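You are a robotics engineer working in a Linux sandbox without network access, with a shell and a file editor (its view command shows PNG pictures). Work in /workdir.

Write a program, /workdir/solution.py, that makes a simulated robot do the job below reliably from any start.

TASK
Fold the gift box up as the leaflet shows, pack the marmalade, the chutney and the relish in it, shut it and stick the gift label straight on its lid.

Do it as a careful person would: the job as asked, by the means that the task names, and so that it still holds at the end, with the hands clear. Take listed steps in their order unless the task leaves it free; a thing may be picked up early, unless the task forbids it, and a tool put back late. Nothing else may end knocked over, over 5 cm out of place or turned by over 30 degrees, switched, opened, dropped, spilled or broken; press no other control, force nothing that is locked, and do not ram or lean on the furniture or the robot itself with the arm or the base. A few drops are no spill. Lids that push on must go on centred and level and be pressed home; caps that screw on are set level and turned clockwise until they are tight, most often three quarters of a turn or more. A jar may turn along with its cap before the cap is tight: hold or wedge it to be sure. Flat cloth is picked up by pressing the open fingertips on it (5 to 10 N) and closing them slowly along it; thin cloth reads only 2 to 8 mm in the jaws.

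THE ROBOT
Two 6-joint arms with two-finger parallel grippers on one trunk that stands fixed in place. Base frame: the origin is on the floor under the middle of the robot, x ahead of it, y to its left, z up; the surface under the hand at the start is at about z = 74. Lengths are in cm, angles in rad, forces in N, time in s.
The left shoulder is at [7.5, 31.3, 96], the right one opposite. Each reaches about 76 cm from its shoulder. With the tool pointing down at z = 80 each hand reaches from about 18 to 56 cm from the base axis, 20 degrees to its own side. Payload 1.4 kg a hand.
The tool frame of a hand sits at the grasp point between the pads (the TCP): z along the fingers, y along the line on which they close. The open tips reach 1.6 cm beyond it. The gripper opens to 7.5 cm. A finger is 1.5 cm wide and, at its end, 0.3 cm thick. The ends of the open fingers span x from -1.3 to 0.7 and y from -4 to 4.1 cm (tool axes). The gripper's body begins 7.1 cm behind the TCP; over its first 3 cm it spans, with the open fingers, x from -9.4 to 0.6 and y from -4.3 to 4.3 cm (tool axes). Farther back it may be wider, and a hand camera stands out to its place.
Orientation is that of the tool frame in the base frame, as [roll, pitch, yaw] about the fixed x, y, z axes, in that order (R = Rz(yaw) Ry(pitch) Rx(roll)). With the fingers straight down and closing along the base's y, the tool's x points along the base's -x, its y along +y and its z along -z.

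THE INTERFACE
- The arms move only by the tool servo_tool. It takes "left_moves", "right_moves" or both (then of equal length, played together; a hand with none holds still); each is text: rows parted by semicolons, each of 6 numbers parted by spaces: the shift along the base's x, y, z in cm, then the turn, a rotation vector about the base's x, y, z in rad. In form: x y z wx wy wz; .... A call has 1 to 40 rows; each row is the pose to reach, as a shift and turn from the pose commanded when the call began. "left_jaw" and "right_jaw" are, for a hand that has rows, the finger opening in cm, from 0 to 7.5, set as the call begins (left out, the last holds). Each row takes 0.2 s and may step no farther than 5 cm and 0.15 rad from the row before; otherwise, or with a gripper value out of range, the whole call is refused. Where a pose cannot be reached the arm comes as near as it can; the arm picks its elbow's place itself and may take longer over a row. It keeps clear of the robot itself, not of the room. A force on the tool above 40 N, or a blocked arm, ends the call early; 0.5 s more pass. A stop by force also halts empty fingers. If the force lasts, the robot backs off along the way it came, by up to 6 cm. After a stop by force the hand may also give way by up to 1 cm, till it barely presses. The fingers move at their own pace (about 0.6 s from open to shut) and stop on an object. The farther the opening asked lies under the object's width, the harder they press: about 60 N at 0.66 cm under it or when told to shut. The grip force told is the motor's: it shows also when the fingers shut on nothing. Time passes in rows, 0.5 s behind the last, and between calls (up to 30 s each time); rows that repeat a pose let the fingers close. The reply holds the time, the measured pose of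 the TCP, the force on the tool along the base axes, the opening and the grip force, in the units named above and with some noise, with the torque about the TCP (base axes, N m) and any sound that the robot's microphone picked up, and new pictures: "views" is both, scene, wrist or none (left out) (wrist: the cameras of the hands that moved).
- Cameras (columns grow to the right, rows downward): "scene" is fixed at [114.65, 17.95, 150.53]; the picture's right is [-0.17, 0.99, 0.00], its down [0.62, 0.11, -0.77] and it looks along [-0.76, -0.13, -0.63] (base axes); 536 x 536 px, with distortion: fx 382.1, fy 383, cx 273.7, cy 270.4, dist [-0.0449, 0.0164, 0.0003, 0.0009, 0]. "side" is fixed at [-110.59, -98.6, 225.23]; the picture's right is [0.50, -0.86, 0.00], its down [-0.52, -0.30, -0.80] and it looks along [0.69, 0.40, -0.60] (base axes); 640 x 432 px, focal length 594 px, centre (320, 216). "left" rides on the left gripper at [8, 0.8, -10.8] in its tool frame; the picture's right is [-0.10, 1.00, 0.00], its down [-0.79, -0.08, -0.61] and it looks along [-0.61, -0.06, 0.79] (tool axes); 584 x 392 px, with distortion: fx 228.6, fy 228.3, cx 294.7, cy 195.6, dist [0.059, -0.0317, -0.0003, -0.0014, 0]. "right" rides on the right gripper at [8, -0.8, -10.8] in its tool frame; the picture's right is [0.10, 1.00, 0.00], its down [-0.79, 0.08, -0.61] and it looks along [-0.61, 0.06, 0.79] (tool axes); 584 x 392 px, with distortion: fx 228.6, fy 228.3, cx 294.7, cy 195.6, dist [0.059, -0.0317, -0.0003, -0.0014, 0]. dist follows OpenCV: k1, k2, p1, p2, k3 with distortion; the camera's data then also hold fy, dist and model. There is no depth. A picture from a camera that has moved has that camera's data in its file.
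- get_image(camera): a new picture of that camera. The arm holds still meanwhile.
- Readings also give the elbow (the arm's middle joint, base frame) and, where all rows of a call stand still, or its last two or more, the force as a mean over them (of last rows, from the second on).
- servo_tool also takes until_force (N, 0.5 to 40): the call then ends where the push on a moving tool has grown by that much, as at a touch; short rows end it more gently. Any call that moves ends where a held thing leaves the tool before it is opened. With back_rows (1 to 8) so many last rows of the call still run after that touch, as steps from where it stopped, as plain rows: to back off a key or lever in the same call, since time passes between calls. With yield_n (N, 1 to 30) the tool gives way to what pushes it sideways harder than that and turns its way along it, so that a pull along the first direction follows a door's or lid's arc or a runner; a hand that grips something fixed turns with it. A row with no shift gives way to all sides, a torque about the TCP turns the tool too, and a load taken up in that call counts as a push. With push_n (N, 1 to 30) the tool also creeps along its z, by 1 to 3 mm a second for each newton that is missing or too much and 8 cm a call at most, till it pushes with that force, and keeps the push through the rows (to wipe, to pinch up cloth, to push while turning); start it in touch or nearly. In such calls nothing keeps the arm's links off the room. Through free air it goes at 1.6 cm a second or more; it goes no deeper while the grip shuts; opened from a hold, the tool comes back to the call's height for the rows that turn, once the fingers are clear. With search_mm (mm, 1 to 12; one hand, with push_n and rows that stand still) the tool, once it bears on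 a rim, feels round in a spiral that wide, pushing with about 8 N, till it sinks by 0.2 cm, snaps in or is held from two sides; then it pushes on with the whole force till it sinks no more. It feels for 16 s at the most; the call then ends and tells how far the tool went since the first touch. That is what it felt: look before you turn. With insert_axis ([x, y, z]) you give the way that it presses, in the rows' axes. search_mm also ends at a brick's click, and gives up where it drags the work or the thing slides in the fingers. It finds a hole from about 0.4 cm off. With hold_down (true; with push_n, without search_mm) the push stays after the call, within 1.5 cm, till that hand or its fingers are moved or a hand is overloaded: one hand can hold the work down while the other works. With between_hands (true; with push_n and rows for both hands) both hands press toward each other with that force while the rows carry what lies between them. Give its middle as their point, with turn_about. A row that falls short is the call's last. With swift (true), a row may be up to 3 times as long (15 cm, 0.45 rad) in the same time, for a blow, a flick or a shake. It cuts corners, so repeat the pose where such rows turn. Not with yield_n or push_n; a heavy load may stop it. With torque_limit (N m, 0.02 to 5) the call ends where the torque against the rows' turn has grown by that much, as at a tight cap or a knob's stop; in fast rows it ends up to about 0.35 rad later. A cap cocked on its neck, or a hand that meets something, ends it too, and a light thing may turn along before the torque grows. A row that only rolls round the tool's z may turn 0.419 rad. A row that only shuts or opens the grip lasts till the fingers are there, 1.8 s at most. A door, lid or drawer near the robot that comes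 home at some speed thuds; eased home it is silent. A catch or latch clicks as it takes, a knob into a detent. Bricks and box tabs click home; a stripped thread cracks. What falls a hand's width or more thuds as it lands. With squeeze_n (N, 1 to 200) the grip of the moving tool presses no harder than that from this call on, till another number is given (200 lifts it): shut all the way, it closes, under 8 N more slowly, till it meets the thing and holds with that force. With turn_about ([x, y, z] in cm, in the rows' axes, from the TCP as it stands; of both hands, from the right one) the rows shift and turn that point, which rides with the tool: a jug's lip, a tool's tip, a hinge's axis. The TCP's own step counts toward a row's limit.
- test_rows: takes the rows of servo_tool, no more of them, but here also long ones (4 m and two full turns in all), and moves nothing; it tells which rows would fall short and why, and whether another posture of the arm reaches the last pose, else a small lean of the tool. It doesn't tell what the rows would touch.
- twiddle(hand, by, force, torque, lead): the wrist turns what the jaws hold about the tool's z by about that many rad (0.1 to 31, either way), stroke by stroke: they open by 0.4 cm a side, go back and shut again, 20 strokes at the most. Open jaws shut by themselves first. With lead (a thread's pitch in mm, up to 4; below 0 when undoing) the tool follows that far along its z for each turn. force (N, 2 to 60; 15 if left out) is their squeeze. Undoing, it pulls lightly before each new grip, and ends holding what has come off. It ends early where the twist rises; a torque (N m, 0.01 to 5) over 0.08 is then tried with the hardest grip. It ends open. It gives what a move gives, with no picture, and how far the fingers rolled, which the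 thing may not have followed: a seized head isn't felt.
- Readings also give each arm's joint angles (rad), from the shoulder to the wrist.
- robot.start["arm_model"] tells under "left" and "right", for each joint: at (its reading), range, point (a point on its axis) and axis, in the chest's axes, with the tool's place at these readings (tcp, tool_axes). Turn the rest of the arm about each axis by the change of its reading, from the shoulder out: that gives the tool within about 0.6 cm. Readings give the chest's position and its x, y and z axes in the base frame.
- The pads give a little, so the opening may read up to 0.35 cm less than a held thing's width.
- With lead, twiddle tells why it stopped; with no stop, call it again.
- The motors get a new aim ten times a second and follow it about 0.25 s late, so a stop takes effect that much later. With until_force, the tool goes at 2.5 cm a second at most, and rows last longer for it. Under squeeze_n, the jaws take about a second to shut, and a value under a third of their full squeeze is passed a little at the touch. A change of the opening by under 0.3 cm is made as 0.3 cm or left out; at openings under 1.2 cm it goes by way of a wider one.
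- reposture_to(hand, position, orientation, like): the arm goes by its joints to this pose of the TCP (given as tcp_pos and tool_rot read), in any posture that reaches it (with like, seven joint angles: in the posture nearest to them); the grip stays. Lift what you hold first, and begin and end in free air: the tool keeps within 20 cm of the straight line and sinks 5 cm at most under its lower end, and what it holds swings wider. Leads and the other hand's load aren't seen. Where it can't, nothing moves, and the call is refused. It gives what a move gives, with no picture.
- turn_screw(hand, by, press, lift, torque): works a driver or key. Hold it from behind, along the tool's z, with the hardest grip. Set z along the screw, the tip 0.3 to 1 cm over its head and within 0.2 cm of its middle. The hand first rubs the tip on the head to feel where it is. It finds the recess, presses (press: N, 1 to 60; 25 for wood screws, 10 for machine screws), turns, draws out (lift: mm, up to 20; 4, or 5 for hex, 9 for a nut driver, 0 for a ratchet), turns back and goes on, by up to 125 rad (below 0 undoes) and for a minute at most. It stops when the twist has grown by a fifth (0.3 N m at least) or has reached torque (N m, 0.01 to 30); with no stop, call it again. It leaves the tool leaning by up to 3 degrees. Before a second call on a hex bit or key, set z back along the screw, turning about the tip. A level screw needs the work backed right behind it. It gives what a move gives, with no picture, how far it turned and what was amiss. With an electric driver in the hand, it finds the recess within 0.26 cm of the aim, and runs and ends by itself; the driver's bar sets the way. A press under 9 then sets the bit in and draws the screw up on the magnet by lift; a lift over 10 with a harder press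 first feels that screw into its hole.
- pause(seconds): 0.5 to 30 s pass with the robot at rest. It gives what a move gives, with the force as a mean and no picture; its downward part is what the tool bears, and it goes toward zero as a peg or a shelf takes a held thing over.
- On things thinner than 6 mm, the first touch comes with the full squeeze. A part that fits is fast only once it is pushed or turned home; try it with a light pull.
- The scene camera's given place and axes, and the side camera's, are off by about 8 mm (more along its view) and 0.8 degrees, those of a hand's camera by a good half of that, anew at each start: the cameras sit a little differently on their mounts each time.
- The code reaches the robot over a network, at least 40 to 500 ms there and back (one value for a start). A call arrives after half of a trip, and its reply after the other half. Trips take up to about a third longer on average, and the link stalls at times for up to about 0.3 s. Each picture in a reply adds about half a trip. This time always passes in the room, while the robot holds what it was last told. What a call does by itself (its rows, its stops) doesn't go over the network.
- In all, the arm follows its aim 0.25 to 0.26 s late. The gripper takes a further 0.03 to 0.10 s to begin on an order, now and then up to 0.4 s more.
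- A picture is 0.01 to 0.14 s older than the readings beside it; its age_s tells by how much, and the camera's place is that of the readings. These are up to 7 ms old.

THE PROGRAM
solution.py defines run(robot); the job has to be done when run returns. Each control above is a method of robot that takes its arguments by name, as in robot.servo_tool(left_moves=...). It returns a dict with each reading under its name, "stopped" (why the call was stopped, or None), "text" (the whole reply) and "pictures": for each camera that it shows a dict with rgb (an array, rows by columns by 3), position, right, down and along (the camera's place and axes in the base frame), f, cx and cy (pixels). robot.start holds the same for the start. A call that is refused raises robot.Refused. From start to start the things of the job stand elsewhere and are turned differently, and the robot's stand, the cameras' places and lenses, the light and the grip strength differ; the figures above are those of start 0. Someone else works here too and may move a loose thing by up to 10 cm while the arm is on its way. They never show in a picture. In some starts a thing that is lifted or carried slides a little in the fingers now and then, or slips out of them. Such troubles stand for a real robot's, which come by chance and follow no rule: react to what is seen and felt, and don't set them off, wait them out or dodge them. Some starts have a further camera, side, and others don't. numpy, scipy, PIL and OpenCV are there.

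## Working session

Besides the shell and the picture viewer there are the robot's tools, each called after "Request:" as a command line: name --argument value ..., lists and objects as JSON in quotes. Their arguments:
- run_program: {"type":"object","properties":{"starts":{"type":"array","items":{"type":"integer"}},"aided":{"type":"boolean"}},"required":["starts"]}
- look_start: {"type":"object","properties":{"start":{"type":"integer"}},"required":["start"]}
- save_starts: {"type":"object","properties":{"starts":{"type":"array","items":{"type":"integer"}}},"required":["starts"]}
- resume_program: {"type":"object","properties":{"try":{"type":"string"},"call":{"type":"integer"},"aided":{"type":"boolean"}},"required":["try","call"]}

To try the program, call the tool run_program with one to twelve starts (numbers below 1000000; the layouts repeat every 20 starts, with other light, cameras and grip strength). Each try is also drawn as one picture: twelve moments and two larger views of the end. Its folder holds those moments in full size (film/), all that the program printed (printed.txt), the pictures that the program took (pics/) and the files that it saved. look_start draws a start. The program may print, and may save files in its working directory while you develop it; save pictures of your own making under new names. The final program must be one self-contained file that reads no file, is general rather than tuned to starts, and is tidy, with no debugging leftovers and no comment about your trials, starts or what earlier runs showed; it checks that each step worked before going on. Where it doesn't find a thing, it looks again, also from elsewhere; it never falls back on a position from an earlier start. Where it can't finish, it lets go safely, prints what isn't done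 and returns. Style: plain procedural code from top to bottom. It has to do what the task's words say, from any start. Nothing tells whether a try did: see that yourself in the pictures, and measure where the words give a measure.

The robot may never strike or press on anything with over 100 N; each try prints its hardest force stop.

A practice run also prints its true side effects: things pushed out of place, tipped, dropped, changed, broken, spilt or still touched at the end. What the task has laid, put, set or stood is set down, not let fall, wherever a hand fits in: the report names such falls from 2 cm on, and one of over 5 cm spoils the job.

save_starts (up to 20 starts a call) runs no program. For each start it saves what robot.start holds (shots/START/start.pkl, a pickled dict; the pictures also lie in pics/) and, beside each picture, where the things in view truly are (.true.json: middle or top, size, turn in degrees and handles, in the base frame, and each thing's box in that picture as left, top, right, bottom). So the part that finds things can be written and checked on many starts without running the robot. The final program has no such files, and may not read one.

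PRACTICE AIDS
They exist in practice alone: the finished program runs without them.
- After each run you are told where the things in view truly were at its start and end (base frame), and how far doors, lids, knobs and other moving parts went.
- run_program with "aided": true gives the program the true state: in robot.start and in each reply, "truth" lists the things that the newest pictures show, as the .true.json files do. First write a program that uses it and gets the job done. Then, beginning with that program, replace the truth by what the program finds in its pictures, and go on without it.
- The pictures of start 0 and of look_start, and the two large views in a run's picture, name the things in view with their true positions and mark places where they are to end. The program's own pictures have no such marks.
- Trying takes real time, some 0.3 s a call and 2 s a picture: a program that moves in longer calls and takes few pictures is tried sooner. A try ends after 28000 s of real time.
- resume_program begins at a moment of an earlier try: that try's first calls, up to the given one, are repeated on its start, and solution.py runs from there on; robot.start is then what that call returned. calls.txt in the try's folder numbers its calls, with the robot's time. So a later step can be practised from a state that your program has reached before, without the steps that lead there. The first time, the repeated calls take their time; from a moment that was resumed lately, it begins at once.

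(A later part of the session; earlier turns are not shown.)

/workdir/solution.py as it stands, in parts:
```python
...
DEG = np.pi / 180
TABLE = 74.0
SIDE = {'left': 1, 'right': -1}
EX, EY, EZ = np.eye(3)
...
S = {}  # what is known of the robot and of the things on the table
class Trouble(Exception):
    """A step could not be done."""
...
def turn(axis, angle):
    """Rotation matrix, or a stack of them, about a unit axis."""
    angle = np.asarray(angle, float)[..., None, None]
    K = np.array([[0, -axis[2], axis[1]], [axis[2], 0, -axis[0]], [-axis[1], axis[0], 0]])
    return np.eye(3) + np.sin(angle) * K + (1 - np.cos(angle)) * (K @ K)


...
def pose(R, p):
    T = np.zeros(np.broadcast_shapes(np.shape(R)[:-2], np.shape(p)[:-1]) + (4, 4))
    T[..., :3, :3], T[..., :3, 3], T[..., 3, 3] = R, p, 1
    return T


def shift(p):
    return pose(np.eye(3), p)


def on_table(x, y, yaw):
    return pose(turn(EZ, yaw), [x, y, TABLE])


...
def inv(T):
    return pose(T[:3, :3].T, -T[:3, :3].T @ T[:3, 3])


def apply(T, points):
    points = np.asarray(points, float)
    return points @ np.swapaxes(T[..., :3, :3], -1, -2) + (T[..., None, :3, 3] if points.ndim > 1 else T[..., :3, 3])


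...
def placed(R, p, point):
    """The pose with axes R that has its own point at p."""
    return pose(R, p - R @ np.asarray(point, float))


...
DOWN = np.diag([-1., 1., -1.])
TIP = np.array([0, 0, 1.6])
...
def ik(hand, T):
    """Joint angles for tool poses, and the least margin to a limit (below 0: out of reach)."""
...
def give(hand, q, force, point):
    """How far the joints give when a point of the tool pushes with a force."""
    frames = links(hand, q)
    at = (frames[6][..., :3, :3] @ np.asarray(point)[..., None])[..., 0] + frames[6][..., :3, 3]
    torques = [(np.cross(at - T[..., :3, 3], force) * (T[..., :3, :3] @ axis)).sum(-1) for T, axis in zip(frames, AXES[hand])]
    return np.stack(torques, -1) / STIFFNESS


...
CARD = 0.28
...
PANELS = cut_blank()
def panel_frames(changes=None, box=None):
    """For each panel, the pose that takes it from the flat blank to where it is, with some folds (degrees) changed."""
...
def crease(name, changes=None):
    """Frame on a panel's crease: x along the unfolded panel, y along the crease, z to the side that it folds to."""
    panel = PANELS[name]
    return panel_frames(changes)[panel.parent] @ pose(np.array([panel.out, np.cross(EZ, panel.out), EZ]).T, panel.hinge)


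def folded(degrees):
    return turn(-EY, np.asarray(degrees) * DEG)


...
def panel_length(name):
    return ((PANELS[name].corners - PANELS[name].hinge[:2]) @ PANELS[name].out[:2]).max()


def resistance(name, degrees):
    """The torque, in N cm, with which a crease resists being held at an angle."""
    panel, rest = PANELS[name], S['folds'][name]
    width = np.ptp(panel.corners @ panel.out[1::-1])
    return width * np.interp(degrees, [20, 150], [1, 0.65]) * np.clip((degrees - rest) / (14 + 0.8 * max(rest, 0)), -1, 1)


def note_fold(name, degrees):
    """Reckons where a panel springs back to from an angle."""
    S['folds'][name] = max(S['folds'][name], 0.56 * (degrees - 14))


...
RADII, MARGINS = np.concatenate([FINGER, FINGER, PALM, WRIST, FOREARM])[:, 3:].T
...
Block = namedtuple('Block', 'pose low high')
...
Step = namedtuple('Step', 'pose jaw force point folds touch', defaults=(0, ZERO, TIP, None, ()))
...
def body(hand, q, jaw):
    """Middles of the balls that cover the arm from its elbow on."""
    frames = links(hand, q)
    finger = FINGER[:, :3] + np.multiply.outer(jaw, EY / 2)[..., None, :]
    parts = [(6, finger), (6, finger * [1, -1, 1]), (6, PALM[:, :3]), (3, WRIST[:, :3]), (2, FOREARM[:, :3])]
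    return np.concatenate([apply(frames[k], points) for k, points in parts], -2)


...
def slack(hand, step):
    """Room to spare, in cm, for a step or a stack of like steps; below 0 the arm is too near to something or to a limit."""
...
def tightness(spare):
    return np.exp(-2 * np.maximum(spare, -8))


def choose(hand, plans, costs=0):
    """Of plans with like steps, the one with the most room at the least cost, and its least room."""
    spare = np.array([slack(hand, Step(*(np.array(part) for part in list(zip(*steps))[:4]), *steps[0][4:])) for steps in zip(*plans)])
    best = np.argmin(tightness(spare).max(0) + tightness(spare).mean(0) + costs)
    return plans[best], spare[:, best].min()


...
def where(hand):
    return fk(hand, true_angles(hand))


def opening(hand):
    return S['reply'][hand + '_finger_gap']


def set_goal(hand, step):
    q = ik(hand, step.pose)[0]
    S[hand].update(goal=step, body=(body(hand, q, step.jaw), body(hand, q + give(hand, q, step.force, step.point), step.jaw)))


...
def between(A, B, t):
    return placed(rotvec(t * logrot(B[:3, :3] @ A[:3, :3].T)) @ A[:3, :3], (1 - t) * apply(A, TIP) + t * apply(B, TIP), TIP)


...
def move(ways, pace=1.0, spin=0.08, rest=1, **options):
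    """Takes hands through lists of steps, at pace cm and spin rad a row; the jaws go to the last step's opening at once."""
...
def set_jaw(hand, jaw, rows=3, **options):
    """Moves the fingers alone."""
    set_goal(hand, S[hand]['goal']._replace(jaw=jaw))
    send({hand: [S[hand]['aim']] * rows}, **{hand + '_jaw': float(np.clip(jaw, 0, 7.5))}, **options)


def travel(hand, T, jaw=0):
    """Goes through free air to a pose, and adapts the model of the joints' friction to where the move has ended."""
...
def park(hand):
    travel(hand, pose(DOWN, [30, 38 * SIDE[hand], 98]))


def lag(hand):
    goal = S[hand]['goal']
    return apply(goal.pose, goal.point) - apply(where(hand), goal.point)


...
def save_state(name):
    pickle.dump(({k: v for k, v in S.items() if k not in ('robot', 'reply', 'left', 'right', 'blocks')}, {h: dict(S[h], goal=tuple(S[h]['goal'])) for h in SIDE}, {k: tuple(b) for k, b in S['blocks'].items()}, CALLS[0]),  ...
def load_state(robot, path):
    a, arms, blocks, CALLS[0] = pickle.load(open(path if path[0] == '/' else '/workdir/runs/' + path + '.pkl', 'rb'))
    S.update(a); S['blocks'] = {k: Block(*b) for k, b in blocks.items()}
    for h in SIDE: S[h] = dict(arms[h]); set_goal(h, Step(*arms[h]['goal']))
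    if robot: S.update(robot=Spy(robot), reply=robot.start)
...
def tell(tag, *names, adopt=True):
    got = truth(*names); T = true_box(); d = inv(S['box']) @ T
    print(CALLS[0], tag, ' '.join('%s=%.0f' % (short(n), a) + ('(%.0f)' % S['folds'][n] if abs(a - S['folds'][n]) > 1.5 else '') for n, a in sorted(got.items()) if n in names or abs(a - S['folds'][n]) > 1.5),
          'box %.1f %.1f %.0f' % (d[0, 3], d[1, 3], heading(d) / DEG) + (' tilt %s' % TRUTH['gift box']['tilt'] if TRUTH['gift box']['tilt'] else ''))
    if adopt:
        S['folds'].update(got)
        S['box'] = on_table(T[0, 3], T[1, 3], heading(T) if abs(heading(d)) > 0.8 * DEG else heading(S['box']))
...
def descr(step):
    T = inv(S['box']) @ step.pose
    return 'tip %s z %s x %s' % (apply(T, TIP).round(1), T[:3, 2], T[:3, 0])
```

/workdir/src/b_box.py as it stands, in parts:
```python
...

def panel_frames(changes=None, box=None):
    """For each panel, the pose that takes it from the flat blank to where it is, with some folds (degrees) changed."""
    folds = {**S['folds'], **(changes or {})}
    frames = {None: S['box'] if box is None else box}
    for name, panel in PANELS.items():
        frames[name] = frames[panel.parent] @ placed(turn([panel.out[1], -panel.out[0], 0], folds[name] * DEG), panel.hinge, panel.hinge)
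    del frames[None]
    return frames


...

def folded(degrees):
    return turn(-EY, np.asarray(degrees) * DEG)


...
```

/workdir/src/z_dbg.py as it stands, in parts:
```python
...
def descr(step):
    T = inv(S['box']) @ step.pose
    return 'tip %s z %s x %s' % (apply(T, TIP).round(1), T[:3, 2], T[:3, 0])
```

```bash
cd /workdir && cat > src/g_fold.py <<'EOF'
# ---------------------------------------------------------------- ways to fold

def attitudes():
    """Tool axes spread evenly from pointing down to pointing level."""
    k = np.arange(170) + 0.5
    tilt, toward = np.arccos(1 - k / 170), k * np.pi * (3 - 5 ** 0.5)
    return (turn(EZ, toward[:, None]) @ turn(EY, tilt[:, None]) @ turn(EZ, np.arange(0, 360, 15) * DEG - toward[:, None]) @ DOWN).reshape(-1, 3, 3)


ATTITUDES = attitudes()


def slack_of_reachable(hand, step, wanted=True):
    spare = np.full(len(step.pose), -9.0)
    able = wanted & (ik(hand, step.pose)[1] > 0.05)
    if able.any():
        spare[able] = slack(hand, step._replace(pose=step.pose[able]))
    return spare


def hold_down(hand, name, spots, folds, work, force=18):
    """Presses on a panel at one of some spots with the shut fingers, clear of the coming folds and as far as can be from the points of work."""
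    frame, work = panel_frames()[name], apply(S['box'], work)
    upright = ATTITUDES[ATTITUDES[:, 2, 2] < -0.78]
    poses = np.concatenate([placed(upright, apply(frame, [x, y, CARD / 2]) + 0.6 * EZ, [0, 0, 1.35]) for x, y in spots])
    touch = tuple(other for other, T in panel_frames().items() if abs(T[2, 2]) > 0.97) + (name,)
    spare = np.min([slack_of_reachable(hand, Step(poses, 0, -force * EZ, TIP, changes, tuple(set(touch) - set(changes)))) for changes in [{}] + folds], 0)
    middles = body(hand, ik(hand, poses)[0], 0)
    away = (np.linalg.norm(middles[:, :, None] - work, axis=-1) - RADII[:, None]).min(1).mean(1)
    best = np.argmin(tightness(spare) - 0.05 * away + 0.5 * poses[:, 2, 2])
    if spare[best] < -0.3:
        raise Trouble('the %s hand has no room to hold the box' % hand)
    print('hold', hand, round(spare[best], 2), descr(Step(poses[best])))
    travel(hand, shift(2 * EZ) @ poses[best])
    move({hand: [Step(poses[best]), Step(poses[best], force=-force * EZ)]}, pace=0.5)


def let_up(hand):
    T = S[hand]['goal'].pose
    move({hand: [Step(T), Step(shift(2 * EZ) @ T)]}, rest=0)


def across(frame, tilt, lean, flip):
    """Tool axes that close across a crease: tilted in the sense of the fold, and leaning along the crease."""
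    return frame[:3, :3] @ folded(tilt) @ turn(EX, lean * DEG) @ turn(EZ, flip * np.pi / 2) @ DOWN


def pad_end(lean, flip, half):
    """The lowest point of a pad; half is its distance from the jaws' middle toward the panel's free edge."""
    return np.array([0.6 * np.sign(lean * flip), -flip * half, 1.6])


def pinch_up(hand, name, places, tilt=30):
    """Starts a fold in a panel that lies on the table: one fingertip stands behind the crease, the other takes the edge, and the hand tips over."""
    frame, rest, length = crease(name), S['folds'][name] * DEG, panel_length(name)
    span = length * np.cos(rest)
    jaw = min(7.5, span + 1.4)
    touch = tuple(other for other, T in panel_frames().items() if T[2, 2] > 0.8)

    def plan(place, lean, flip):
        heel, foot = pad_end(lean, flip, -jaw / 2), apply(frame, [-0.27 - 0.4 * (jaw - span), place, 0.26])

        def step(tilt, height, force, point):
            return Step(placed(across(frame, tilt - 2, lean, flip), foot + height * EZ, heel), jaw, -force * EZ, point, None, touch)
        both = heel * [1, 0.4, 1]
        return [step(0, 2 + length * np.sin(rest), 0, both), step(0, 0.05, 0, both), step(0, 0, 20, both), step(tilt / 2, 0, 20, heel), step(tilt, 0, 20, heel),
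                step(tilt, 0.6, 0, heel), step(tilt / 2, 4, 0, heel)]
    choices = [(place, lean, flip) for place in places for lean in range(-30, 31, 6) for flip in (1, -1)]
    steps, spare = choose(hand, [plan(*choice) for choice in choices], [0.01 * abs(lean) for _, lean, _ in choices])
    print('pinch', hand, name, round(spare, 2), descr(steps[1]))
    if spare < -0.3:
        raise Trouble('the %s hand has no room to pinch the %s' % (hand, name))
    travel(hand, steps[0].pose, jaw)
    move({hand: steps[1:3]}, pace=0.4)
    set_jaw(hand, span - 0.9, 5, squeeze_n=12)
    heel = steps[3].point * [1, opening(hand) / jaw, 1]
    foot = np.minimum(apply(where(hand), heel), [np.inf, np.inf, TABLE + 0.4])
    move({hand: [step._replace(pose=placed(step.pose[:3, :3], foot, heel), jaw=span - 0.9, point=heel) for step in steps[3:5]]}, spin=0.035)
    set_jaw(hand, 7.5, squeeze_n=200)
    move({hand: [step._replace(jaw=7.5) for step in steps[5:]]}, pace=1.5, rest=0)
    note_fold(name, S['folds'][name] + tilt)


def scoop(hand, name, edge, places, end, weight=0):
    """Raises a panel whose far edge is off the table: a pad bears on that edge, which is the panel edge's, and goes round the crease."""
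    frame, rest, jaw = crease(name), S['folds'][name], 3.0
    x, _, z = apply(inv(frame) @ panel_frames()[edge], PANELS[edge].hinge + panel_length(edge) * PANELS[edge].out)
    radius, ahead = np.hypot(x, z), np.arctan2(z, x) / DEG - rest
    depth, back = np.clip(z - 0.2, 0.3, 1.6), max(rest, 0.56 * (end - 14))
    touch = tuple(other for other, T in panel_frames().items() if T[2, 2] > 0.97) + (name, edge, PANELS[edge].parent)
    angles = np.linspace(rest, end, int((end - rest) / 12) + 2)

    def plan(place, lean, flip, first, last):
        point = pad_end(lean, flip, jaw / 2)

        def step(angle, push, out=0, up=0):
            tilt, to_edge = np.interp(angle, [rest, end], [first, last]), angle + ahead
            tip = folded(to_edge) @ [radius, 0, -CARD / 2] + folded(max(tilt, to_edge - 90)) @ [out, 0, up - depth]
            across_panel = (resistance(name, angle) + weight * np.cos(angle * DEG)) / radius
            along_panel = np.interp(to_edge - tilt, [30, 60], [1.5 + 0.5 * resistance(name, rest + 30) / radius, 0])
            force = push * frame[:3, :3] @ folded(to_edge) @ [-along_panel, 0, across_panel]
            return Step(placed(across(frame, tilt, lean, flip), apply(frame, tip + place * EY), point), jaw, force, point, {name: angle}, touch)
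        return ([step(rest, 0, 0.9, 2.5), step(rest, 0, 0.9), step(rest, 0, 0.1)] + [step(angle, 1) for angle in angles]
                + [step(angle, (angle - back) / (end - back)) for angle in angles[::-1] if back < angle < end] + [step(back, 0), step(back, 0, 1.5), step(back, 0, 1.5, 3)])
    choices = [(place, lean, flip, first, last) for place in places for lean in range(-30, 31, 15) for flip in (1, -1) for first in (-16, -8, 0, 8) for last in (-30, -15, 0, 20, 40)]
    steps, spare = choose(hand, [plan(*choice) for choice in choices], [0.004 * abs(lean) + 0.01 * abs(first + 10) + 0.002 * abs(last - first) for _, lean, _, first, last in choices])
    print('scoop', hand, name, round(spare, 2), descr(steps[2]), descr(steps[2 + len(angles)]))
    if spare < -0.3:
        raise Trouble('the %s hand has no room to raise the %s' % (hand, name))
    travel(hand, steps[0].pose, jaw)
    move({hand: steps[1:4]}, pace=0.4)
    move({hand: steps[4:3 + len(angles)]}, pace=0.7)
    print('lag', lag(hand)); tell('top', name, edge, adopt=False)
    move({hand: steps[3 + len(angles):]}, pace=1.5, rest=0)
    note_fold(name, end)


EOF
cat > dev/old2new.py <<'EOF'
import sys,pickle; sys.path.insert(0,'/workdir'); sys.path.insert(0,'/workdir/dev')
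from solution import *
o=pickle.load(open('/workdir/runs/027_start9/cal.pkl','rb'))
S['box']=o['box']; S['folds']={n:0. for n in PANELS}
S['blocks']={'tray':Block(on_table(39,34.4,33*DEG),[-5.5,-13,0],[5.5,13,1.3]),'jars':Block(on_table(39,34.4,33*DEG),[-2.2,-10.5,0],[2.2,10.5,4.8]),'feeder':Block(on_table(45.6,-33.4,-20*DEG),[-8.3,-6,0],[6,6,7.6]),'leaflet':Block(on_table(74,0,-10*DEG),[0,-25,0],[15,25,30])}
for h in SIDE:
    S[h]={k:o[h][k] for k in ('offset','flex','mount','drag','bias','way','want','aim')}; set_goal(h,Step(o[h]['goal']))
CALLS[0]=19; save_state('/workdir/runs/027_start9/new')
EOF
cat > dev/f1.py <<'EOF'
def run(robot):
    load_state(robot, '027_start9/new')
    hold_down('left', 'base', [(0, 0)], [], [[0, -30, 0]])
    g = S['left']['goal']
    move({'left': [g._replace(pose=shift([-4, 0, 0]) @ g.pose, force=np.array([-6., 0, -18])), g._replace(pose=shift([-4, 0, 0]) @ g.pose)]}, pace=.5); let_up('left'); park('left')
    tell('dragged')
    pinch_up('left', 'tuck', [-4, 0, 4]); tell('pinched', 'tuck')
    hold_down('right', 'base', [(x, -8) for x in (-2, 0, 2)], [{'back': a} for a in (60, 105)], [[20, 5, 10], [5, 5, 30]]); tell('held')
    scoop('left', 'back', 'tuck', [0, 4], 105, 6); tell('scooped', 'back', 'lid', 'tuck')
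    let_up('right'); park('right'); park('left')
    save_state('s1')
EOF
./mk2 && python3 dev/old2new.py && ./mk2 dev/f1.py
```

```text
STATE /workdir/runs/027_start9/new 19
```

Request:
resume_program --try "runs/027_start9" --call 19 --aided true

```text
start 9: the program ran to its end; ended at 159 s after 35 calls; force stops 0; side effects: none; picture: runs/031_start9/film.png
truly, at the start (base frame, cm): gift box middle [35.3, 2.1, 74.1], turned -79.0 degrees; marmalade middle [43.5, 27.5, 76.7], turned 24.0 degrees; gift box inside top [35.7, 2.2, 74.3], turned -79.0 degrees; chutney middle [39.0, 34.4, 76.7], turned 33.0 degrees; relish middle [34.5, 41.2, 76.7], turned 42.0 degrees; gift label middle [41.8, -32.0, 81.5], turned -110.0 degrees; gift box front wall middle [26.6, 0.3, 74.1], turned to 0.0 degrees (shut 90.0, open 0.0); gift box right front ear middle [29.1, -11.4, 74.1], turned to -0.0 degrees (shut 90.0, open 0.0); gift box right outer wall middle [37.9, -10.8, 74.1], turned to -0.0 degrees (shut 90.0, open 0.0); gift box left front ear middle [24.3, 12.1, 74.1], turned to -0.0 degrees (shut 90.0, open 0.0); gift box right wall top middle [38.6, -14.3, 74.1], turned to 0.0 degrees (shut 90.0, open 0.0); gift box left inner wall middle [31.3, 21.9, 74.1], turned to 0.0 degrees (shut 90.0, open 0.0); gift box left outer wall middle [32.7, 14.9, 74.1], turned to -0.0 degrees (shut 90.0, open 0.0); gift box back wall middle [44.0, 3.8, 74.1], turned to -0.0 degrees (shut 90.0, open 0.0); gift box left wall top middle [32.0, 18.4, 74.1], turned to 0.0 degrees (shut 90.0, open 0.0); gift box right inner wall middle [39.3, -17.7, 74.1], turned to 0.0 degrees (shut 90.0, open 0.0)
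truly, at the end (base frame, cm): gift box middle [32.9, 2.5, 74.2], turned -77.0 degrees; marmalade middle [43.5, 27.5, 76.7], turned 24.0 degrees; gift box inside top [33.3, 2.6, 74.3], turned -77.0 degrees; chutney middle [39.0, 34.4, 76.7], turned 33.0 degrees; relish middle [34.5, 41.2, 76.7], turned 42.0 degrees; gift label middle [41.8, -32.0, 81.5], turned -110.0 degrees; label feeder middle [45.6, -33.4, 77.7], turned -110.0 degrees; jar tray middle [39.0, 34.4, 74.6], turned 33.0 degrees; gift box left inner wall middle [28.5, 22.2, 74.2], turned to 0.0 degrees (shut 90.0, open 0.0); gift box left wall top middle [29.3, 18.8, 74.2], turned to 0.0 degrees (shut 90.0, open 0.0); gift box right inner wall middle [37.3, -17.3, 74.2], turned to 0.0 degrees (shut 90.0, open 0.0); gift box left outer wall middle [30.1, 15.3, 74.2], turned to 0.0 degrees (shut 90.0, open 0.0); gift box left back ear middle [38.9, 16.1, 74.2], turned to 0.1 degrees (shut 90.0, open 0.0); gift box right wall top middle [36.5, -13.8, 74.2], turned to 0.0 degrees (shut 90.0, open 0.0); gift box right front ear middle [27.0, -11.2, 74.2], turned to 0.0 degrees (shut 90.0, open 0.0); gift box left front ear middle [21.7, 12.3, 74.2], turned to 0.0 degrees (shut 90.0, open 0.0)
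truly, parts that move: gift box front wall turns from 90 (shut) to 0 (open) degrees: 0 at the start, 0 to 0 on the way, 0 at the end; gift box right front ear turns from 90 (shut) to 0 (open) degrees: -0 at the start, -0 to -0 on the way, 0 at the end; gift box right outer wall turns from 90 (shut) to 0 (open) degrees: -0 at the start, -0 to -0 on the way, 0 at the end; gift box left front ear turns from 90 (shut) to 0 (open) degrees: -0 at the start, -0 to -0 on the way, 0 at the end; gift box right wall top turns from 90 (shut) to 0 (open) degrees: 0 at the start, 0 to 0 on the way, 0 at the end; gift box left inner wall turns from 90 (shut) to 0 (open) degrees: 0 at the start, 0 to 0 on the way, 0 at the end; gift box left outer wall turns from 90 (shut) to 0 (open) degrees: -0 at the start, -0 to -0 on the way, 0 at the end; gift box back wall turns from 90 (shut) to 0 (open) degrees: -0 at the start, -0 to 0.1 on the way, 0.1 at the end
hold left 0.8 tip [ 0.  -0.   0.5] z [ 0.07 -0.19 -0.98] x [-0.82 -0.57  0.05]
25 dragged  box -2.4 1.2 2
pinch left tuck 0.59 tip [25.9  3.5  0.6] z [-0.03 -0.41 -0.91] x [-0.01  0.91 -0.41]
33 pinched tuck=7(9) box -0.2 0.0 0
hold right 0.67 tip [-1.9 -7.9  0.5] z [ 0.42  0.38 -0.82] x [-0.14  0.92  0.36]
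36 held  box 0.2 0.2 0
scoop left back 0.64 tip [27.5  3.5  0.5] z [ 0.   -0.5  -0.87] x [-0.    0.87 -0.5 ] tip [-2.3  3.5 22.2] z [ 0.   -0.5  -0.87] x [-0.    0.87 -0.5 ]
lag [ 0.16 -0.11  0.01]
45 top back=0 box 0.0 0.1 1
50 scooped back=0(51) box 0.0 0.1 1
STATE s1 54
```

View /workdir/runs/031_start9/film.png

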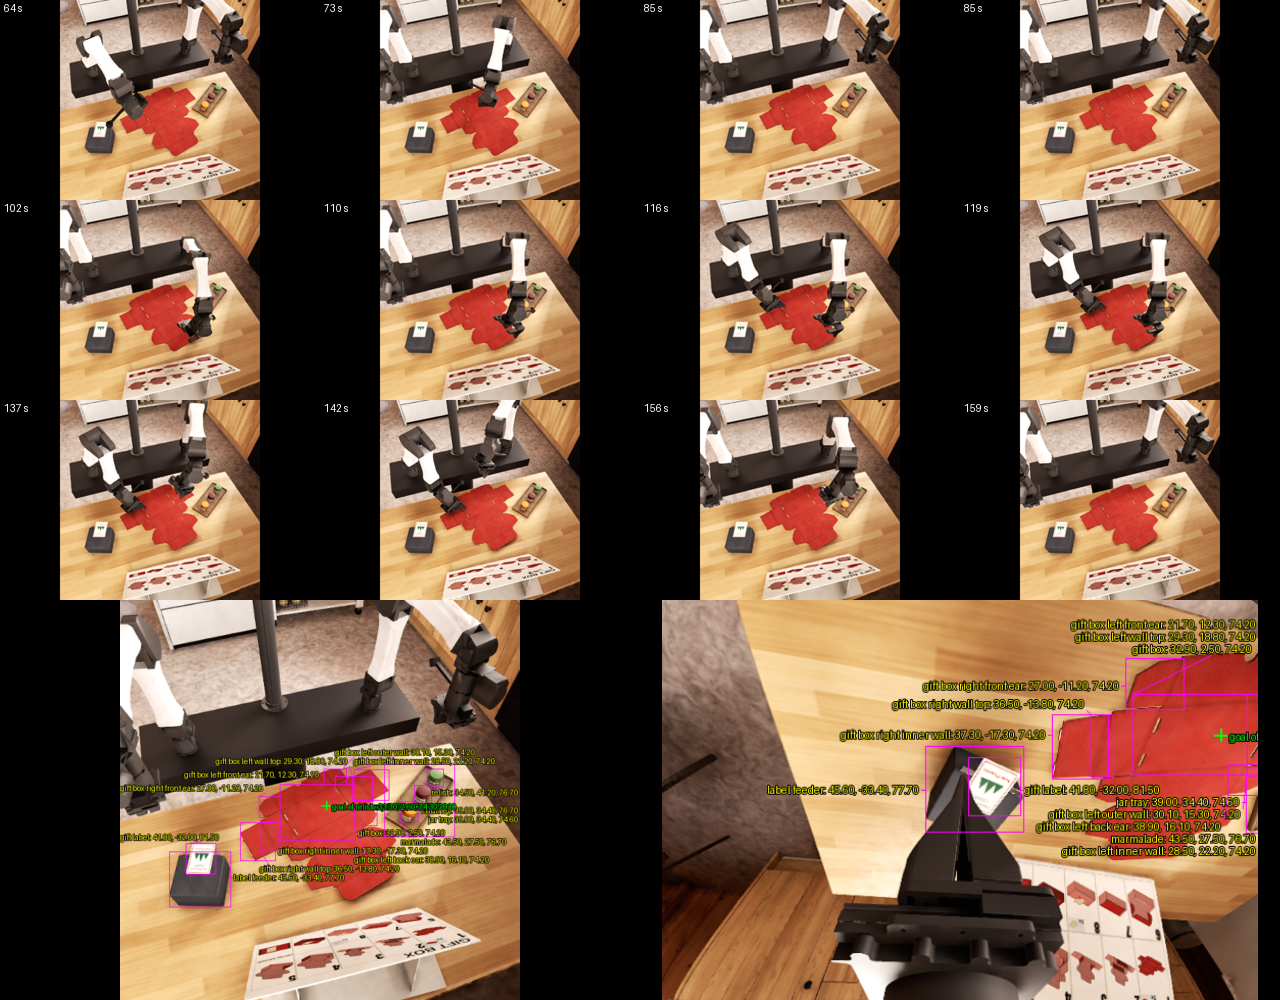

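```bash
cd /workdir && python3 - <<'EOF'
s=open('src/g_fold.py').read()
s=s.replace("along_panel = np.interp(to_edge - tilt, [30, 60], [1.5 + 0.5 * resistance(name, rest + 30) / radius, 0])","along_panel = np.interp(to_edge - tilt, [20, 60], [3.5, 0])")
s=s.replace("""    move({hand: steps[1:4]}, pace=0.4)
    move({hand: steps[4:3""","""    move({hand: steps[1:4]}, pace=0.4); print('lag', lag(hand)); tell('touch', name, edge, adopt=False)
    move({hand: steps[4:5]}, pace=0.4); print('lag', lag(hand)); tell('first', name, edge, adopt=False)
    move({hand: steps[5:3""")
open('src/g_fold.py','w').write(s)
s=open('dev/f1.py').read()
s=s.replace("tell('pinched', 'tuck')\n","tell('pinched', 'tuck')\n    pinch_up('left', 'tuck', [-4, 0, 4], 42); tell('pinched', 'tuck')\n").replace("tell('held')","tell('held'); save_state('s0')")
open('dev/f1.py','w').write(s)
EOF
./mk2 dev/f1.py
```

```text
(no output)
```

Request:
resume_program --try "runs/027_start9" --call 19 --aided true

```text
start 9: the program ran to its end; ended at 183 s after 40 calls; force stops 0; side effects: none; picture: runs/032_start9/film.png
truly, at the start (base frame, cm): gift box middle [35.3, 2.1, 74.1], turned -79.0 degrees; marmalade middle [43.5, 27.5, 76.7], turned 24.0 degrees; gift box inside top [35.7, 2.2, 74.3], turned -79.0 degrees; chutney middle [39.0, 34.4, 76.7], turned 33.0 degrees; relish middle [34.5, 41.2, 76.7], turned 42.0 degrees; gift label middle [41.8, -32.0, 81.5], turned -110.0 degrees; gift box front wall middle [26.6, 0.3, 74.1], turned to 0.0 degrees (shut 90.0, open 0.0); gift box right front ear middle [29.1, -11.4, 74.1], turned to -0.0 degrees (shut 90.0, open 0.0); gift box right outer wall middle [37.9, -10.8, 74.1], turned to -0.0 degrees (shut 90.0,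 open 0.0); gift box left front ear middle [24.3, 12.1, 74.1], turned to -0.0 degrees (shut 90.0, open 0.0); gift box right wall top middle [38.6, -14.3, 74.1], turned to 0.0 degrees (shut 90.0, open 0.0); gift box left inner wall middle [31.3, 21.9, 74.1], turned to 0.0 degrees (shut 90.0, open 0.0); gift box left outer wall middle [32.7, 14.9, 74.1], turned to -0.0 degrees (shut 90.0, open 0.0); gift box back wall middle [44.0, 3.8, 74.1], turned to -0.0 degrees (shut 90.0, open 0.0); gift box left wall top middle [32.0, 18.4, 74.1], turned to 0.0 degrees (shut 90.0, open 0.0); gift box right inner wall middle [39.3, -17.7, 74.1], turned to 0.0 degrees (shut 90.0, open 0.0)
truly, at the end (base frame, cm): gift box middle [32.7, 2.5, 74.1], turned -76.0 degrees; marmalade middle [43.5, 27.5, 76.7], turned 24.0 degrees; gift box inside top [33.1, 2.6, 74.3], turned -76.0 degrees; chutney middle [39.0, 34.4, 76.7], turned 33.0 degrees; relish middle [34.5, 41.2, 76.7], turned 42.0 degrees; gift label middle [41.8, -32.0, 81.5], turned -110.0 degrees; label feeder middle [45.6, -33.4, 77.7], turned -110.0 degrees; jar tray middle [39.0, 34.4, 74.6], turned 33.0 degrees; gift box left inner wall middle [27.8, 22.1, 74.2], turned to -0.0 degrees (shut 90.0, open 0.0); gift box left lid wing middle [44.2, 16.8, 82.1], turned to 0.1 degrees (shut 90.0, open 0.0); gift box left wall top middle [28.7, 18.7, 74.2], turned to -0.0 degrees (shut 90.0, open 0.0); gift box right inner wall middle [37.5, -17.1, 74.2], turned to -0.0 degrees (shut 90.0, open 0.0); gift box left back ear middle [37.6, 16.1, 76.1], turned to 0.0 degrees (shut 90.0, open 0.0); gift box left outer wall middle [29.5, 15.2, 74.2], turned to 0.0 degrees (shut 90.0, open 0.0); gift box right wall top middle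 [36.7, -13.7, 74.2], turned to -0.0 degrees (shut 90.0, open 0.0); gift box right front ear middle [27.0, -11.3, 74.2], turned to 0.0 degrees (shut 90.0, open 0.0)
truly, parts that move: gift box front wall turns from 90 (shut) to 0 (open) degrees: 0 at the start, 0 to 0 on the way, 0 at the end; gift box right front ear turns from 90 (shut) to 0 (open) degrees: -0 at the start, -0 to -0 on the way, 0 at the end; gift box right outer wall turns from 90 (shut) to 0 (open) degrees: -0 at the start, -0 to -0 on the way, 0 at the end; gift box left front ear turns from 90 (shut) to 0 (open) degrees: -0 at the start, -0 to -0 on the way, 0 at the end; gift box right wall top turns from 90 (shut) to 0 (open) degrees: 0 at the start, 0 to 0 on the way, -0 at the end; gift box left inner wall turns from 90 (shut) to 0 (open) degrees: 0 at the start, 0 to 0 on the way, -0 at the end; gift box left outer wall turns from 90 (shut) to 0 (open) degrees: -0 at the start, -0 to -0 on the way, 0 at the end; gift box back wall turns from 90 (shut) to 0 (open) degrees: -0 at the start, -0 to 91.4 on the way, 39.5 at the end
hold left 0.8 tip [ 0.  -0.   0.5] z [ 0.07 -0.19 -0.98] x [-0.82 -0.57  0.05]
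25 dragged  box -2.3 1.2 2
pinch left tuck 0.59 tip [25.9  3.5  0.6] z [-0.03 -0.41 -0.91] x [-0.01  0.91 -0.41]
33 pinched tuck=8 box -0.2 0.0 0
pinch left tuck 0.6 tip [25.9  3.5  0.6] z [-0.03 -0.41 -0.91] x [-0.01  0.91 -0.41]
41 pinched tuck=21 box -0.3 -0.0 1
hold right 0.67 tip [-1.9 -7.9  0.5] z [ 0.43  0.37 -0.82] x [-0.12  0.93  0.36]
44 held  box 0.4 0.3 -0
STATE s0 44
scoop left back 0.9 tip [27.1  3.5  0.7] z [ 0.   -0.5  -0.87] x [-0.    0.87 -0.5 ] tip [-3.1  3.5 20.6] z [ 0.   -0.5  -0.87] x [-0.    0.87 -0.5 ]
lag [-0.19  0.17 -0.38]
48 touch back=0 tuck=8(21) box 0.0 0.0 -0
lag [ 0.27 -0.11  0.2 ]
50 first back=2(-0) lid=4(-0) tuck=31(21) box -0.1 0.0 1
lag [-0.27  0.03 -0.36]
53 top back=91(-0) lid=16(-0) tuck=33(21) box -0.1 0.0 1
55 scooped back=40(51) lid=4(-0) tuck=22 box -0.1 0.0 1
STATE s1 59
```

```bash
cd /workdir && python3 - <<'EOF'
s=open('src/b_box.py').read()
s=s.replace('''def panel_frames(changes=None, box=None):
    """For each panel, the pose that takes it from the flat blank to where it is, with some folds (degrees) changed."""
    folds = {**S['folds'], **(changes or {})}
    frames = {None: S['box'] if box is None else box}''','''def panel_frames(changes=None):
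    """For each panel, the pose that takes it from the flat blank to where it is; changes may give other folds (degrees) and another 'box' pose."""
    folds = {**S['folds'], 'box': S['box'], **(changes or {})}
    frames = {None: folds['box']}''')
s=s.replace('''def folded(degrees):''','''def lying(least=0.97):
    """The panels that are about level."""
    return tuple(name for name, frame in panel_frames().items() if abs(frame[2, 2]) > least)


def folded(degrees):''')
open('src/b_box.py','w').write(s)
s=open('src/g_fold.py').read()
a=s.index('def hold_down'); b=s.index('def let_up')
s=s[:a]+'''def hover_to_press(hand, name, spots, scenes, work, force):
    """Brings the shut fingers over the spot of a panel where they have most room in all scenes and are far from the points of work."""
    upright = ATTITUDES[ATTITUDES[:, 2, 2] < -0.78]

    def poses(changes):
        frame = panel_frames(changes)[name]
        return np.concatenate([placed(upright, apply(frame, [x, y, CARD / 2]) + 0.6 * EZ, NAIL) for x, y in spots])
    spare = np.min([slack_of_reachable(hand, Step(poses(changes), 0, -force * EZ, TIP, changes, tuple(set(lying()) - set(changes)))) for changes in [{}] + scenes], 0)
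    middles = body(hand, ik(hand, poses({}))[0], 0)
    away = (np.linalg.norm(middles[:, :, None] - apply(S['box'], work), axis=-1) - RADII[:, None]).min(1).mean(1)
    best = np.argmin(tightness(spare) - 0.05 * away + 0.5 * poses({})[:, 2, 2])
    if spare[best] < -0.3:
        raise Trouble('the %s hand has no room to hold the box' % hand)
    say('hold', hand, spare[best], Step(poses({})[best]))
    travel(hand, shift(2 * EZ) @ poses({})[best])
    return poses({})[best]


def hold_down(hand, name, spots, scenes, work, force=18):
    T = hover_to_press(hand, name, spots, scenes, work, force)
    move({hand: [Step(T), Step(T, force=-force * EZ)]}, pace=0.5)


def slide_box(target, force=7):
    """Slides the blank over the table under the fingertips of both hands."""
    start = S['box']
    scenes = [{'box': between(start, target, t)} for t in np.linspace(0.2, 1, 5)]
    ways = {}
    for hand, s in SIDE.items():
        spots = [(x, s * y) for x in (-3.5, 0, 3.5) for y in (13, 19)] + [(9, s * 12)] * (S['folds']['back'] < 3)
        T = hover_to_press(hand, 'base', spots, scenes, [[0, -s * 14, 14]], force)
        places = [apply(box @ inv(start) @ T, NAIL) for box in [start] + [scene['box'] for scene in scenes]]
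        rub = [0.38 * force * (b - a) / (np.linalg.norm(b - a) + 0.05) for a, b in zip(places, places[1:])]
        ways[hand] = [Step(T), Step(T, force=-force * EZ)] + [Step(placed(T[:3, :3], p, NAIL), force=f - force * EZ) for p, f in zip(places, rub[:1] + rub)]
    move(ways, pace=0.6)
    S['box'] = shift(-(lag('left') + lag('right')) * [0.5, 0.5, 0]) @ target
    move({hand: [Step(way[-1].pose), Step(shift(2.5 * EZ) @ way[-1].pose)] for hand, way in ways.items()}, rest=0)


'''+s[b:]
s=s.replace("ATTITUDES = attitudes()\n","ATTITUDES = attitudes()\nNAIL = np.array([0, 0, 1.35])\n")
s=s.replace("tuple(other for other, T in panel_frames().items() if T[2, 2] > 0.8)","lying(0.8)").replace("tuple(other for other, T in panel_frames().items() if T[2, 2] > 0.97)","lying()")
s=s.replace("print('pinch', hand, name, round(spare, 2), descr(steps[1]))","say('pinch', hand, spare, steps[1])").replace("print('scoop', hand, name, round(spare, 2), descr(steps[2]), descr(steps[2 + len(angles)]))","say('scoop', hand, spare, steps[2], steps[2 + len(angles)])")
s=s.replace("S['folds'][name], 3.0","S['folds'][name], 4.5").replace("np.clip(z - 0.2, 0.3, 1.6)","np.clip(0.65 * z, 0.3, 1.6)").replace("[20, 60], [3.5, 0]","[10, 50], [3, 0]")
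s=s.replace("""; print('lag', lag(hand)); tell('touch', name, edge, adopt=False)
    move({hand: steps[4:5]}, pace=0.4); print('lag', lag(hand)); tell('first', name, edge, adopt=False)
    move({hand: steps[5:3""","""
    move({hand: steps[4:3""").replace("print('lag', lag(hand)); tell('top', name, edge, adopt=False)","peek(hand, name, edge)")
s+='''def push_over(hand, name, end, contact, point, extra=0.0):
    """Folds a panel with the tip of the shut fingers, which bears on the back of the panel contact at a point of the flat blank.

    The hand's attitude along the arc is the cheapest chain of attitudes that touch nothing else.
    """
    frame, rest = crease(name), S['folds'][name]
    back = max(rest, 0.56 * (end - 14))
    angles = np.linspace(rest, end, int((end - rest) / 14) + 2)
    radius = np.hypot(*apply(inv(frame) @ panel_frames()[contact], [*point, 0])[::2])

    def step(R, angle, push, gap=0):
        T = panel_frames({name: angle})[contact]
        normal = T[:3, :3] @ EZ
        reach = 0.3 + np.abs(normal @ R)[..., :2] @ [0.3, 0.15]
        nail = apply(T, [*point, 0]) - np.multiply.outer(reach + gap, normal)
        return Step(placed(R, nail, NAIL), 0, push * normal, NAIL, {name: angle})
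    turns = np.zeros((len(ATTITUDES), 1))
    chains, costs = np.zeros((1, 0), int), np.zeros(1)
    for angle, gap in [(rest, 1.5)] + [(angle, 0.3) for angle in angles]:
        spare = slack_of_reachable(hand, step(ATTITUDES, angle, 0, gap), turns.min(1) < 0.5)
        loose = slack_of_reachable(hand, step(ATTITUDES, angle, 0, gap)._replace(touch=(contact,)), spare > -1)
        total = costs + np.where(turns < 0.5, 2 * turns ** 2, 1e9)
        own = tightness(loose) + 0.5 * tightness(2 * spare)
        kept = np.argsort(total.min(1) + own)[:500]
        chains, costs = np.c_[chains[total.argmin(1)[kept]], kept], (total.min(1) + own)[kept]
        turns = np.arccos(np.clip((ATTITUDES.reshape(-1, 9) @ ATTITUDES[kept].reshape(-1, 9).T - 1) / 2, -1, 1))
    first, *chain = ATTITUDES[chains[0]]
    spare = min(slack(hand, step(R, angle, 0, 0.3)) for R, angle in zip(chain, angles))
    steps = [step(R, angle, resistance(name, angle) / radius) for R, angle in zip(chain, angles)]
    say('push', hand, spare, steps[0], steps[len(steps) // 2], steps[-1])
    if spare < -0.6:
        raise Trouble('the %s hand has no room to fold the %s' % (hand, name))
    travel(hand, step(first, rest, 0, 1.5).pose)
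    move({hand: steps + [step(chain[-1], end, resistance(name, end) / radius + extra)]}, pace=0.7, spin=0.1, rest=2)
    peek(hand, name)
    way = [(R, angle) for R, angle in zip(chain, angles) if angle > back - 14][::-1]
    move({hand: [step(R, angle, resistance(name, end) / radius * max(angle - back, 0) / (end - back)) for R, angle in way] + [step(*way[-1], 0, 1.0)]}, pace=1.5, spin=0.14, rest=0)
    note_fold(name, end)


'''
open('src/g_fold.py','w').write(s)
open('src/z_dbg.py','a').write('''def say(tag, hand, spare, *steps):
    if S.get('verbose', 1): print(' ', tag, hand[0], '%.2f' % spare, *[descr(s).replace('  ', ' ').replace('0.', '.') for s in steps[:S.get('verbose', 1) * 3 - 3]])
def peek(hand, *names):
    if S.get('robot') and TRUTH: tell('top lag %.1f' % np.linalg.norm(lag(hand)), *names, adopt=False)
class Fake:
    """Robot that follows its aims at once, for trying the planning offline."""
    Refused = KeyError
    def servo_tool(self, **kw):
        CALLS[0] += 1; r = {'stopped': None, 'text': ''}
        for h in SIDE: r.update({h + '_joint angles': np.insert(S[h]['want'] - give(h, S[h]['want'], S[h]['goal'].force, S[h]['goal'].point), 2, 0), h + '_finger_gap': max(S[h]['goal'].jaw, 6.5 * (kw.get('squeeze_n') == 12))})
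        return r
def offline(path):
    load_state(None, path); S['robot'] = Fake(); S['reply'] = S['robot'].servo_tool(); globals()['tell'] = lambda *a, **k: None; S['verbose'] = 2
''')
EOF
cat > dev/f1.py <<'EOF'
def job():
    slide_box(on_table(32, 0, 0)); tell('dragged'); park('right')
    pinch_up('left', 'tuck', [-4, 0, 4]); pinch_up('left', 'tuck', [-4, 0, 4], 38); tell('pinched', 'tuck')
    hold_down('right', 'base', [(x, -8) for x in (-2, 0, 2)], [{'back': a} for a in (60, 100, 130)], [[20, 5, 10], [5, 5, 30]]); tell('held')
    scoop('left', 'back', 'tuck', [0, 4], 135, 6); tell('scooped', 'back', 'lid', 'tuck')
    let_up('right'); slide_box(on_table(38, 0, 0)); tell('dragged'); park('right')
    pinch_up('left', 'front', [-7, -4, 4, 7]); pinch_up('left', 'front', [-7, -4, 4, 7], 36); tell('pinched', 'front')
    save_state('s0')
    hold_down('right', 'base', [(x, -20) for x in (-2, 0, 2)], [{'back': a} for a in (100, 130, 160, 175)], [[0, 5, 15]]); tell('held')
    push_over('left', 'back', 173, 'lid', (15, 6), 2); tell('pushed', 'back', 'lid', 'tuck', 'front')
    scoop('left', 'front', 'front', [-7, -4, 4], 178); tell('scooped', 'front', 'back')
    save_state('s1')
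def run(robot):
    load_state(robot, '027_start9/new'); job()
EOF
./mk2 dev/f1.py; time python3 -c "
from solution import *
import solution as s
s.offline('027_start9/new'); s.save_state=lambda n:0; s.job()"
```

```text
  hold l 0.67 tip [-3.5 18.9 .5] z [-.03 -.56 -.83] x [-.81 -.47 .35]
  hold r 0.78 tip [ . -18.9  .5] z [ .08 .21 -.97] x [-.99 -.08 -.1 ]
  pinch l 0.43 tip [25.9 3.5 .6] z [-.03 -.5 -.87] x [ .02 -.87 .5 ]
  pinch l 0.41 tip [25.9 3.5 .6] z [-.03 -.5 -.87] x [ .02 -.87 .5 ]Traceback (most recent call last):
  File "<string>", line 4, in <module>
    s.offline('027_start9/new'); s.save_state=lambda n:0; s.job()
                                                          ~~~~~^^
  File "/workdir/solution.py", line 716, in job
    hold_down('right', 'base', [(x, -8) for x in (-2, 0, 2)], [{'back': a} for a in (60, 100, 130)], [[20, 5, 10], [5, 5, 30]]); tell('held')
    ~~~~~~~~~^^^^^^^^^^^^^^^^^^^^^^^^^^^^^^^^^^^^^^^^^^^^^^^^^^^^^^^^^^^^^^^^^^^^^^^^^^^^^^^^^^^^^^^^^^^^^^^^^^^^^^^^^^^^^^^^^^
  File "/workdir/solution.py", line 515, in hold_down
    T = hover_to_press(hand, name, spots, scenes, work, force)
  File "/workdir/solution.py", line 508, in hover_to_press
    raise Trouble('the %s hand has no room to hold the box' % hand)
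solution.Trouble: the right hand has no room to hold the box

real	0m11.466s
user	0m10.118s
sys	0m1.507s
```

```bash
cd /workdir && sed -i "s/for a in (60, 100, 130)\], \[\[20/for a in (60, 110)], [[20/; s/\[0, 4\], 135, 6/[0, 4], 110, 6/; s/(x, -8) for x in (-2, 0, 2)/(x, -8.5) for x in (-4, -2, 0)/; s/(15, 6), 2/(18, 9), 2/" dev/f1.py; cat > off <<'EOF'
#!/bin/bash
cd /workdir; ./mk2 $1; python3 -c "
import solution as s
s.offline('$2'); s.save_state=lambda n:0
try: s.job()
except s.Trouble as e: print('TROUBLE',e)"
EOF
chmod +x off; time ./off dev/f1.py 027_start9/new
```

```text
  hold l 0.67 tip [-3.5 18.9 .5] z [-.03 -.56 -.83] x [-.81 -.47 .35]
  hold r 0.78 tip [ . -18.9  .5] z [ .08 .21 -.97] x [-.99 -.08 -.1 ]
  pinch l 0.43 tip [25.9 3.5 .6] z [-.03 -.5 -.87] x [ .02 -.87 .5 ]
  pinch l 0.41 tip [25.9 3.5 .6] z [-.03 -.5 -.87] x [ .02 -.87 .5 ]
  hold r 0.37 tip [-4. -8.4 .5] z [ .03 .53 -.85] x [-.51 .74 .44]
  scoop l 0.47 tip [26.6 3.5 .6] z [ .12 -.5 -.86] x [ .07 .87 -.5 ] tip [-5.5 3.5 2.4] z [ .  -.5 -.87] x [-.  .87 -.5 ]
  hold l 0.79 tip [-. 18.9 .5] z [-.01 -.31 -.95] x [-1.  .  .01]
  hold r 0.80 tip [ . -19.  .5] z [ .12 .06 -.99] x [-.99 .  -.12]
  pinch l 0.48 tip [-8.7 4.  .3] z [ .03 .  -1. ] x [. 1. .]
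  pinch l 0.48 tip [-8.7 7.  .3] z [ .03 .  -1. ] x [. 1. .]
  hold r 0.78 tip [ 2. -2.  .5] z [-.03 -.07 -1. ] x [-.97 .26 .01]
  push l -0.56 tip [13.6 8.8 9.6] z [-.  -.99 -.1 ] x [-.87 -.05 .5 ] tip [ .1 8.8 11.2] z [-.13 -.97 -.23] x [-.99 .1  .13] tip [-6.5 8.8 2.1] z [-.05 -.9 -.43] x [-1.  .03 .05]
  scoop l 0.70 tip [-9.5 4.  1. ] z [ .14 .  -.99] x [. 1. .] tip [1.5 4. 1.6] z [ .5  .  -.87] x [. 1. .]
real	0m33.231s
user	0m31.981s
sys	0m2.686s
```

```bash
cd /workdir && python3 - <<'EOF'
s=open('src/z_dbg.py').read()
s=s.replace("return 'tip %s z %s x %s' % (apply(T, TIP).round(1), T[:3, 2], T[:3, 0])","return '(%.1f %.1f %.1f z%+.0f%+.0f%+.0f x%+.0f%+.0f%+.0f)' % (*apply(T, TIP), *T[:3, 2] * 9, *T[:3, 0] * 9)").replace(".replace('  ', ' ').replace('0.', '.')","")
open('src/z_dbg.py','w').write(s)
EOF
./mk2 dev/f1.py
```

```text
(no output)
```

Request:
resume_program --try "runs/027_start9" --call 19 --aided true

```text
start 9: the program crashed; ended at 282 s after 64 calls; force stops 0; side effects: jam box right inner is still touched; picture: runs/033_start9/film.png
truly, at the start (base frame, cm): gift box middle [35.3, 2.1, 74.1], turned -79.0 degrees; marmalade middle [43.5, 27.5, 76.7], turned 24.0 degrees; gift box inside top [35.7, 2.2, 74.3], turned -79.0 degrees; chutney middle [39.0, 34.4, 76.7], turned 33.0 degrees; relish middle [34.5, 41.2, 76.7], turned 42.0 degrees; gift label middle [41.8, -32.0, 81.5], turned -110.0 degrees; gift box front wall middle [26.6, 0.3, 74.1], turned to 0.0 degrees (shut 90.0, open 0.0); gift box right front ear middle [29.1, -11.4, 74.1], turned to -0.0 degrees (shut 90.0, open 0.0); gift box right outer wall middle [37.9, -10.8, 74.1], turned to -0.0 degrees (shut 90.0, open 0.0); gift box left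 front ear middle [24.3, 12.1, 74.1], turned to -0.0 degrees (shut 90.0, open 0.0); gift box right wall top middle [38.6, -14.3, 74.1], turned to 0.0 degrees (shut 90.0, open 0.0); gift box left inner wall middle [31.3, 21.9, 74.1], turned to 0.0 degrees (shut 90.0, open 0.0); gift box left outer wall middle [32.7, 14.9, 74.1], turned to -0.0 degrees (shut 90.0, open 0.0); gift box back wall middle [44.0, 3.8, 74.1], turned to -0.0 degrees (shut 90.0, open 0.0); gift box left wall top middle [32.0, 18.4, 74.1], turned to 0.0 degrees (shut 90.0, open 0.0); gift box right inner wall middle [39.3, -17.7, 74.1], turned to 0.0 degrees (shut 90.0, open 0.0)
truly, at the end (base frame, cm): gift box middle [36.5, 0.1, 74.2], turned -85.0 degrees; marmalade middle [43.7, 27.6, 76.7], turned 25.0 degrees; gift box inside top [36.9, 0.2, 74.3], turned -85.0 degrees; chutney middle [39.1, 34.4, 76.7], turned 34.0 degrees; relish middle [34.5, 41.2, 76.7], turned 43.0 degrees; gift label middle [41.8, -32.0, 81.5], turned -110.0 degrees; gift box right inner wall middle [38.1, -20.0, 74.1], turned to 0.1 degrees (shut 90.0, open 0.0); gift box right wall top middle [37.8, -16.5, 74.1], turned to -0.1 degrees (shut 90.0, open 0.0); gift box right outer wall middle [37.5, -12.9, 74.2], turned to -0.0 degrees (shut 90.0, open 0.0); gift box front wall middle [27.7, -0.6, 74.7], turned to 9.7 degrees (shut 90.0, open 0.0); gift box left front ear middle [26.9, 11.4, 74.7], turned to 0.0 degrees (shut 90.0, open 0.0); gift box right back ear middle [46.2, -11.1, 74.2], turned to 0.0 degrees (shut 90.0, open 0.0); gift box left outer wall middle [35.5, 13.2, 74.2], turned to 0.0 degrees (shut 90.0, open 0.0); gift box right front ear middle [28.8, -12.5, 74.7], turned to 0.0 degrees (shut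 90.0, open 0.0); gift box left wall top middle [35.2, 16.8, 74.2], turned to -0.1 degrees (shut 90.0, open 0.0); label feeder middle [45.6, -33.4, 77.7], turned -110.0 degrees
truly, parts that move: gift box front wall turns from 90 (shut) to 0 (open) degrees: 0 at the start, 0 to 34.7 on the way, 9.7 at the end; gift box right front ear turns from 90 (shut) to 0 (open) degrees: -0 at the start, -0 to -0 on the way, 0 at the end; gift box right outer wall turns from 90 (shut) to 0 (open) degrees: -0 at the start, -0 to 0.3 on the way, -0 at the end; gift box left front ear turns from 90 (shut) to 0 (open) degrees: -0 at the start, -0 to -0 on the way, 0 at the end; gift box right wall top turns from 90 (shut) to 0 (open) degrees: 0 at the start, -0.1 to 0 on the way, -0.1 at the end; gift box left inner wall turns from 90 (shut) to 0 (open) degrees: 0 at the start, 0 to 0.1 on the way, 0 at the end; gift box left outer wall turns from 90 (shut) to 0 (open) degrees: -0 at the start, -0 to 0.1 on the way, 0 at the end; gift box back wall turns from 90 (shut) to 0 (open) degrees: -0 at the start, -0 to -0 on the way, -0 at the end
  hold l 0.67
  hold r 0.78
24 dragged  box 0.8 0.9 5
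  pinch l 0.59
  pinch l 0.60
40 pinched tuck=20(18) box -0.5 -0.2 1
  hold r 0.56
43 held  box 0.0 0.1 0
  scoop l 0.53
53 top lag 0.2 back=0 box 0.0 0.0 0
58 scooped back=0(54) box 0.0 0.0 0
  hold l 0.67
  hold r 0.73
65 dragged  box -1.1 0.2 4
  pinch l 0.48
  pinch l 0.48
80 pinched front=10(17) box 0.3 -0.1 1
STATE s0 80
  hold r 0.78
83 held  box 0.0 0.0 0
  push l -0.88
Traceback (most recent call last):
  File "solution.py", line 726, in run
    load_state(robot, '027_start9/new'); job()
                                         ~~~^^
  File "solution.py", line 722, in job
    push_over('left', 'back', 173, 'lid', (18, 9), 2); tell('pushed', 'back', 'lid', 'tuck', 'front')
    ~~~~~~~~~^^^^^^^^^^^^^^^^^^^^^^^^^^^^^^^^^^^^^^^^
  File "solution.py", line 646, in push_over
    raise Trouble('the %s hand has no room to fold the %s' % (hand, name))
<run_path>.Trouble: the left hand has no room to fold the back
```

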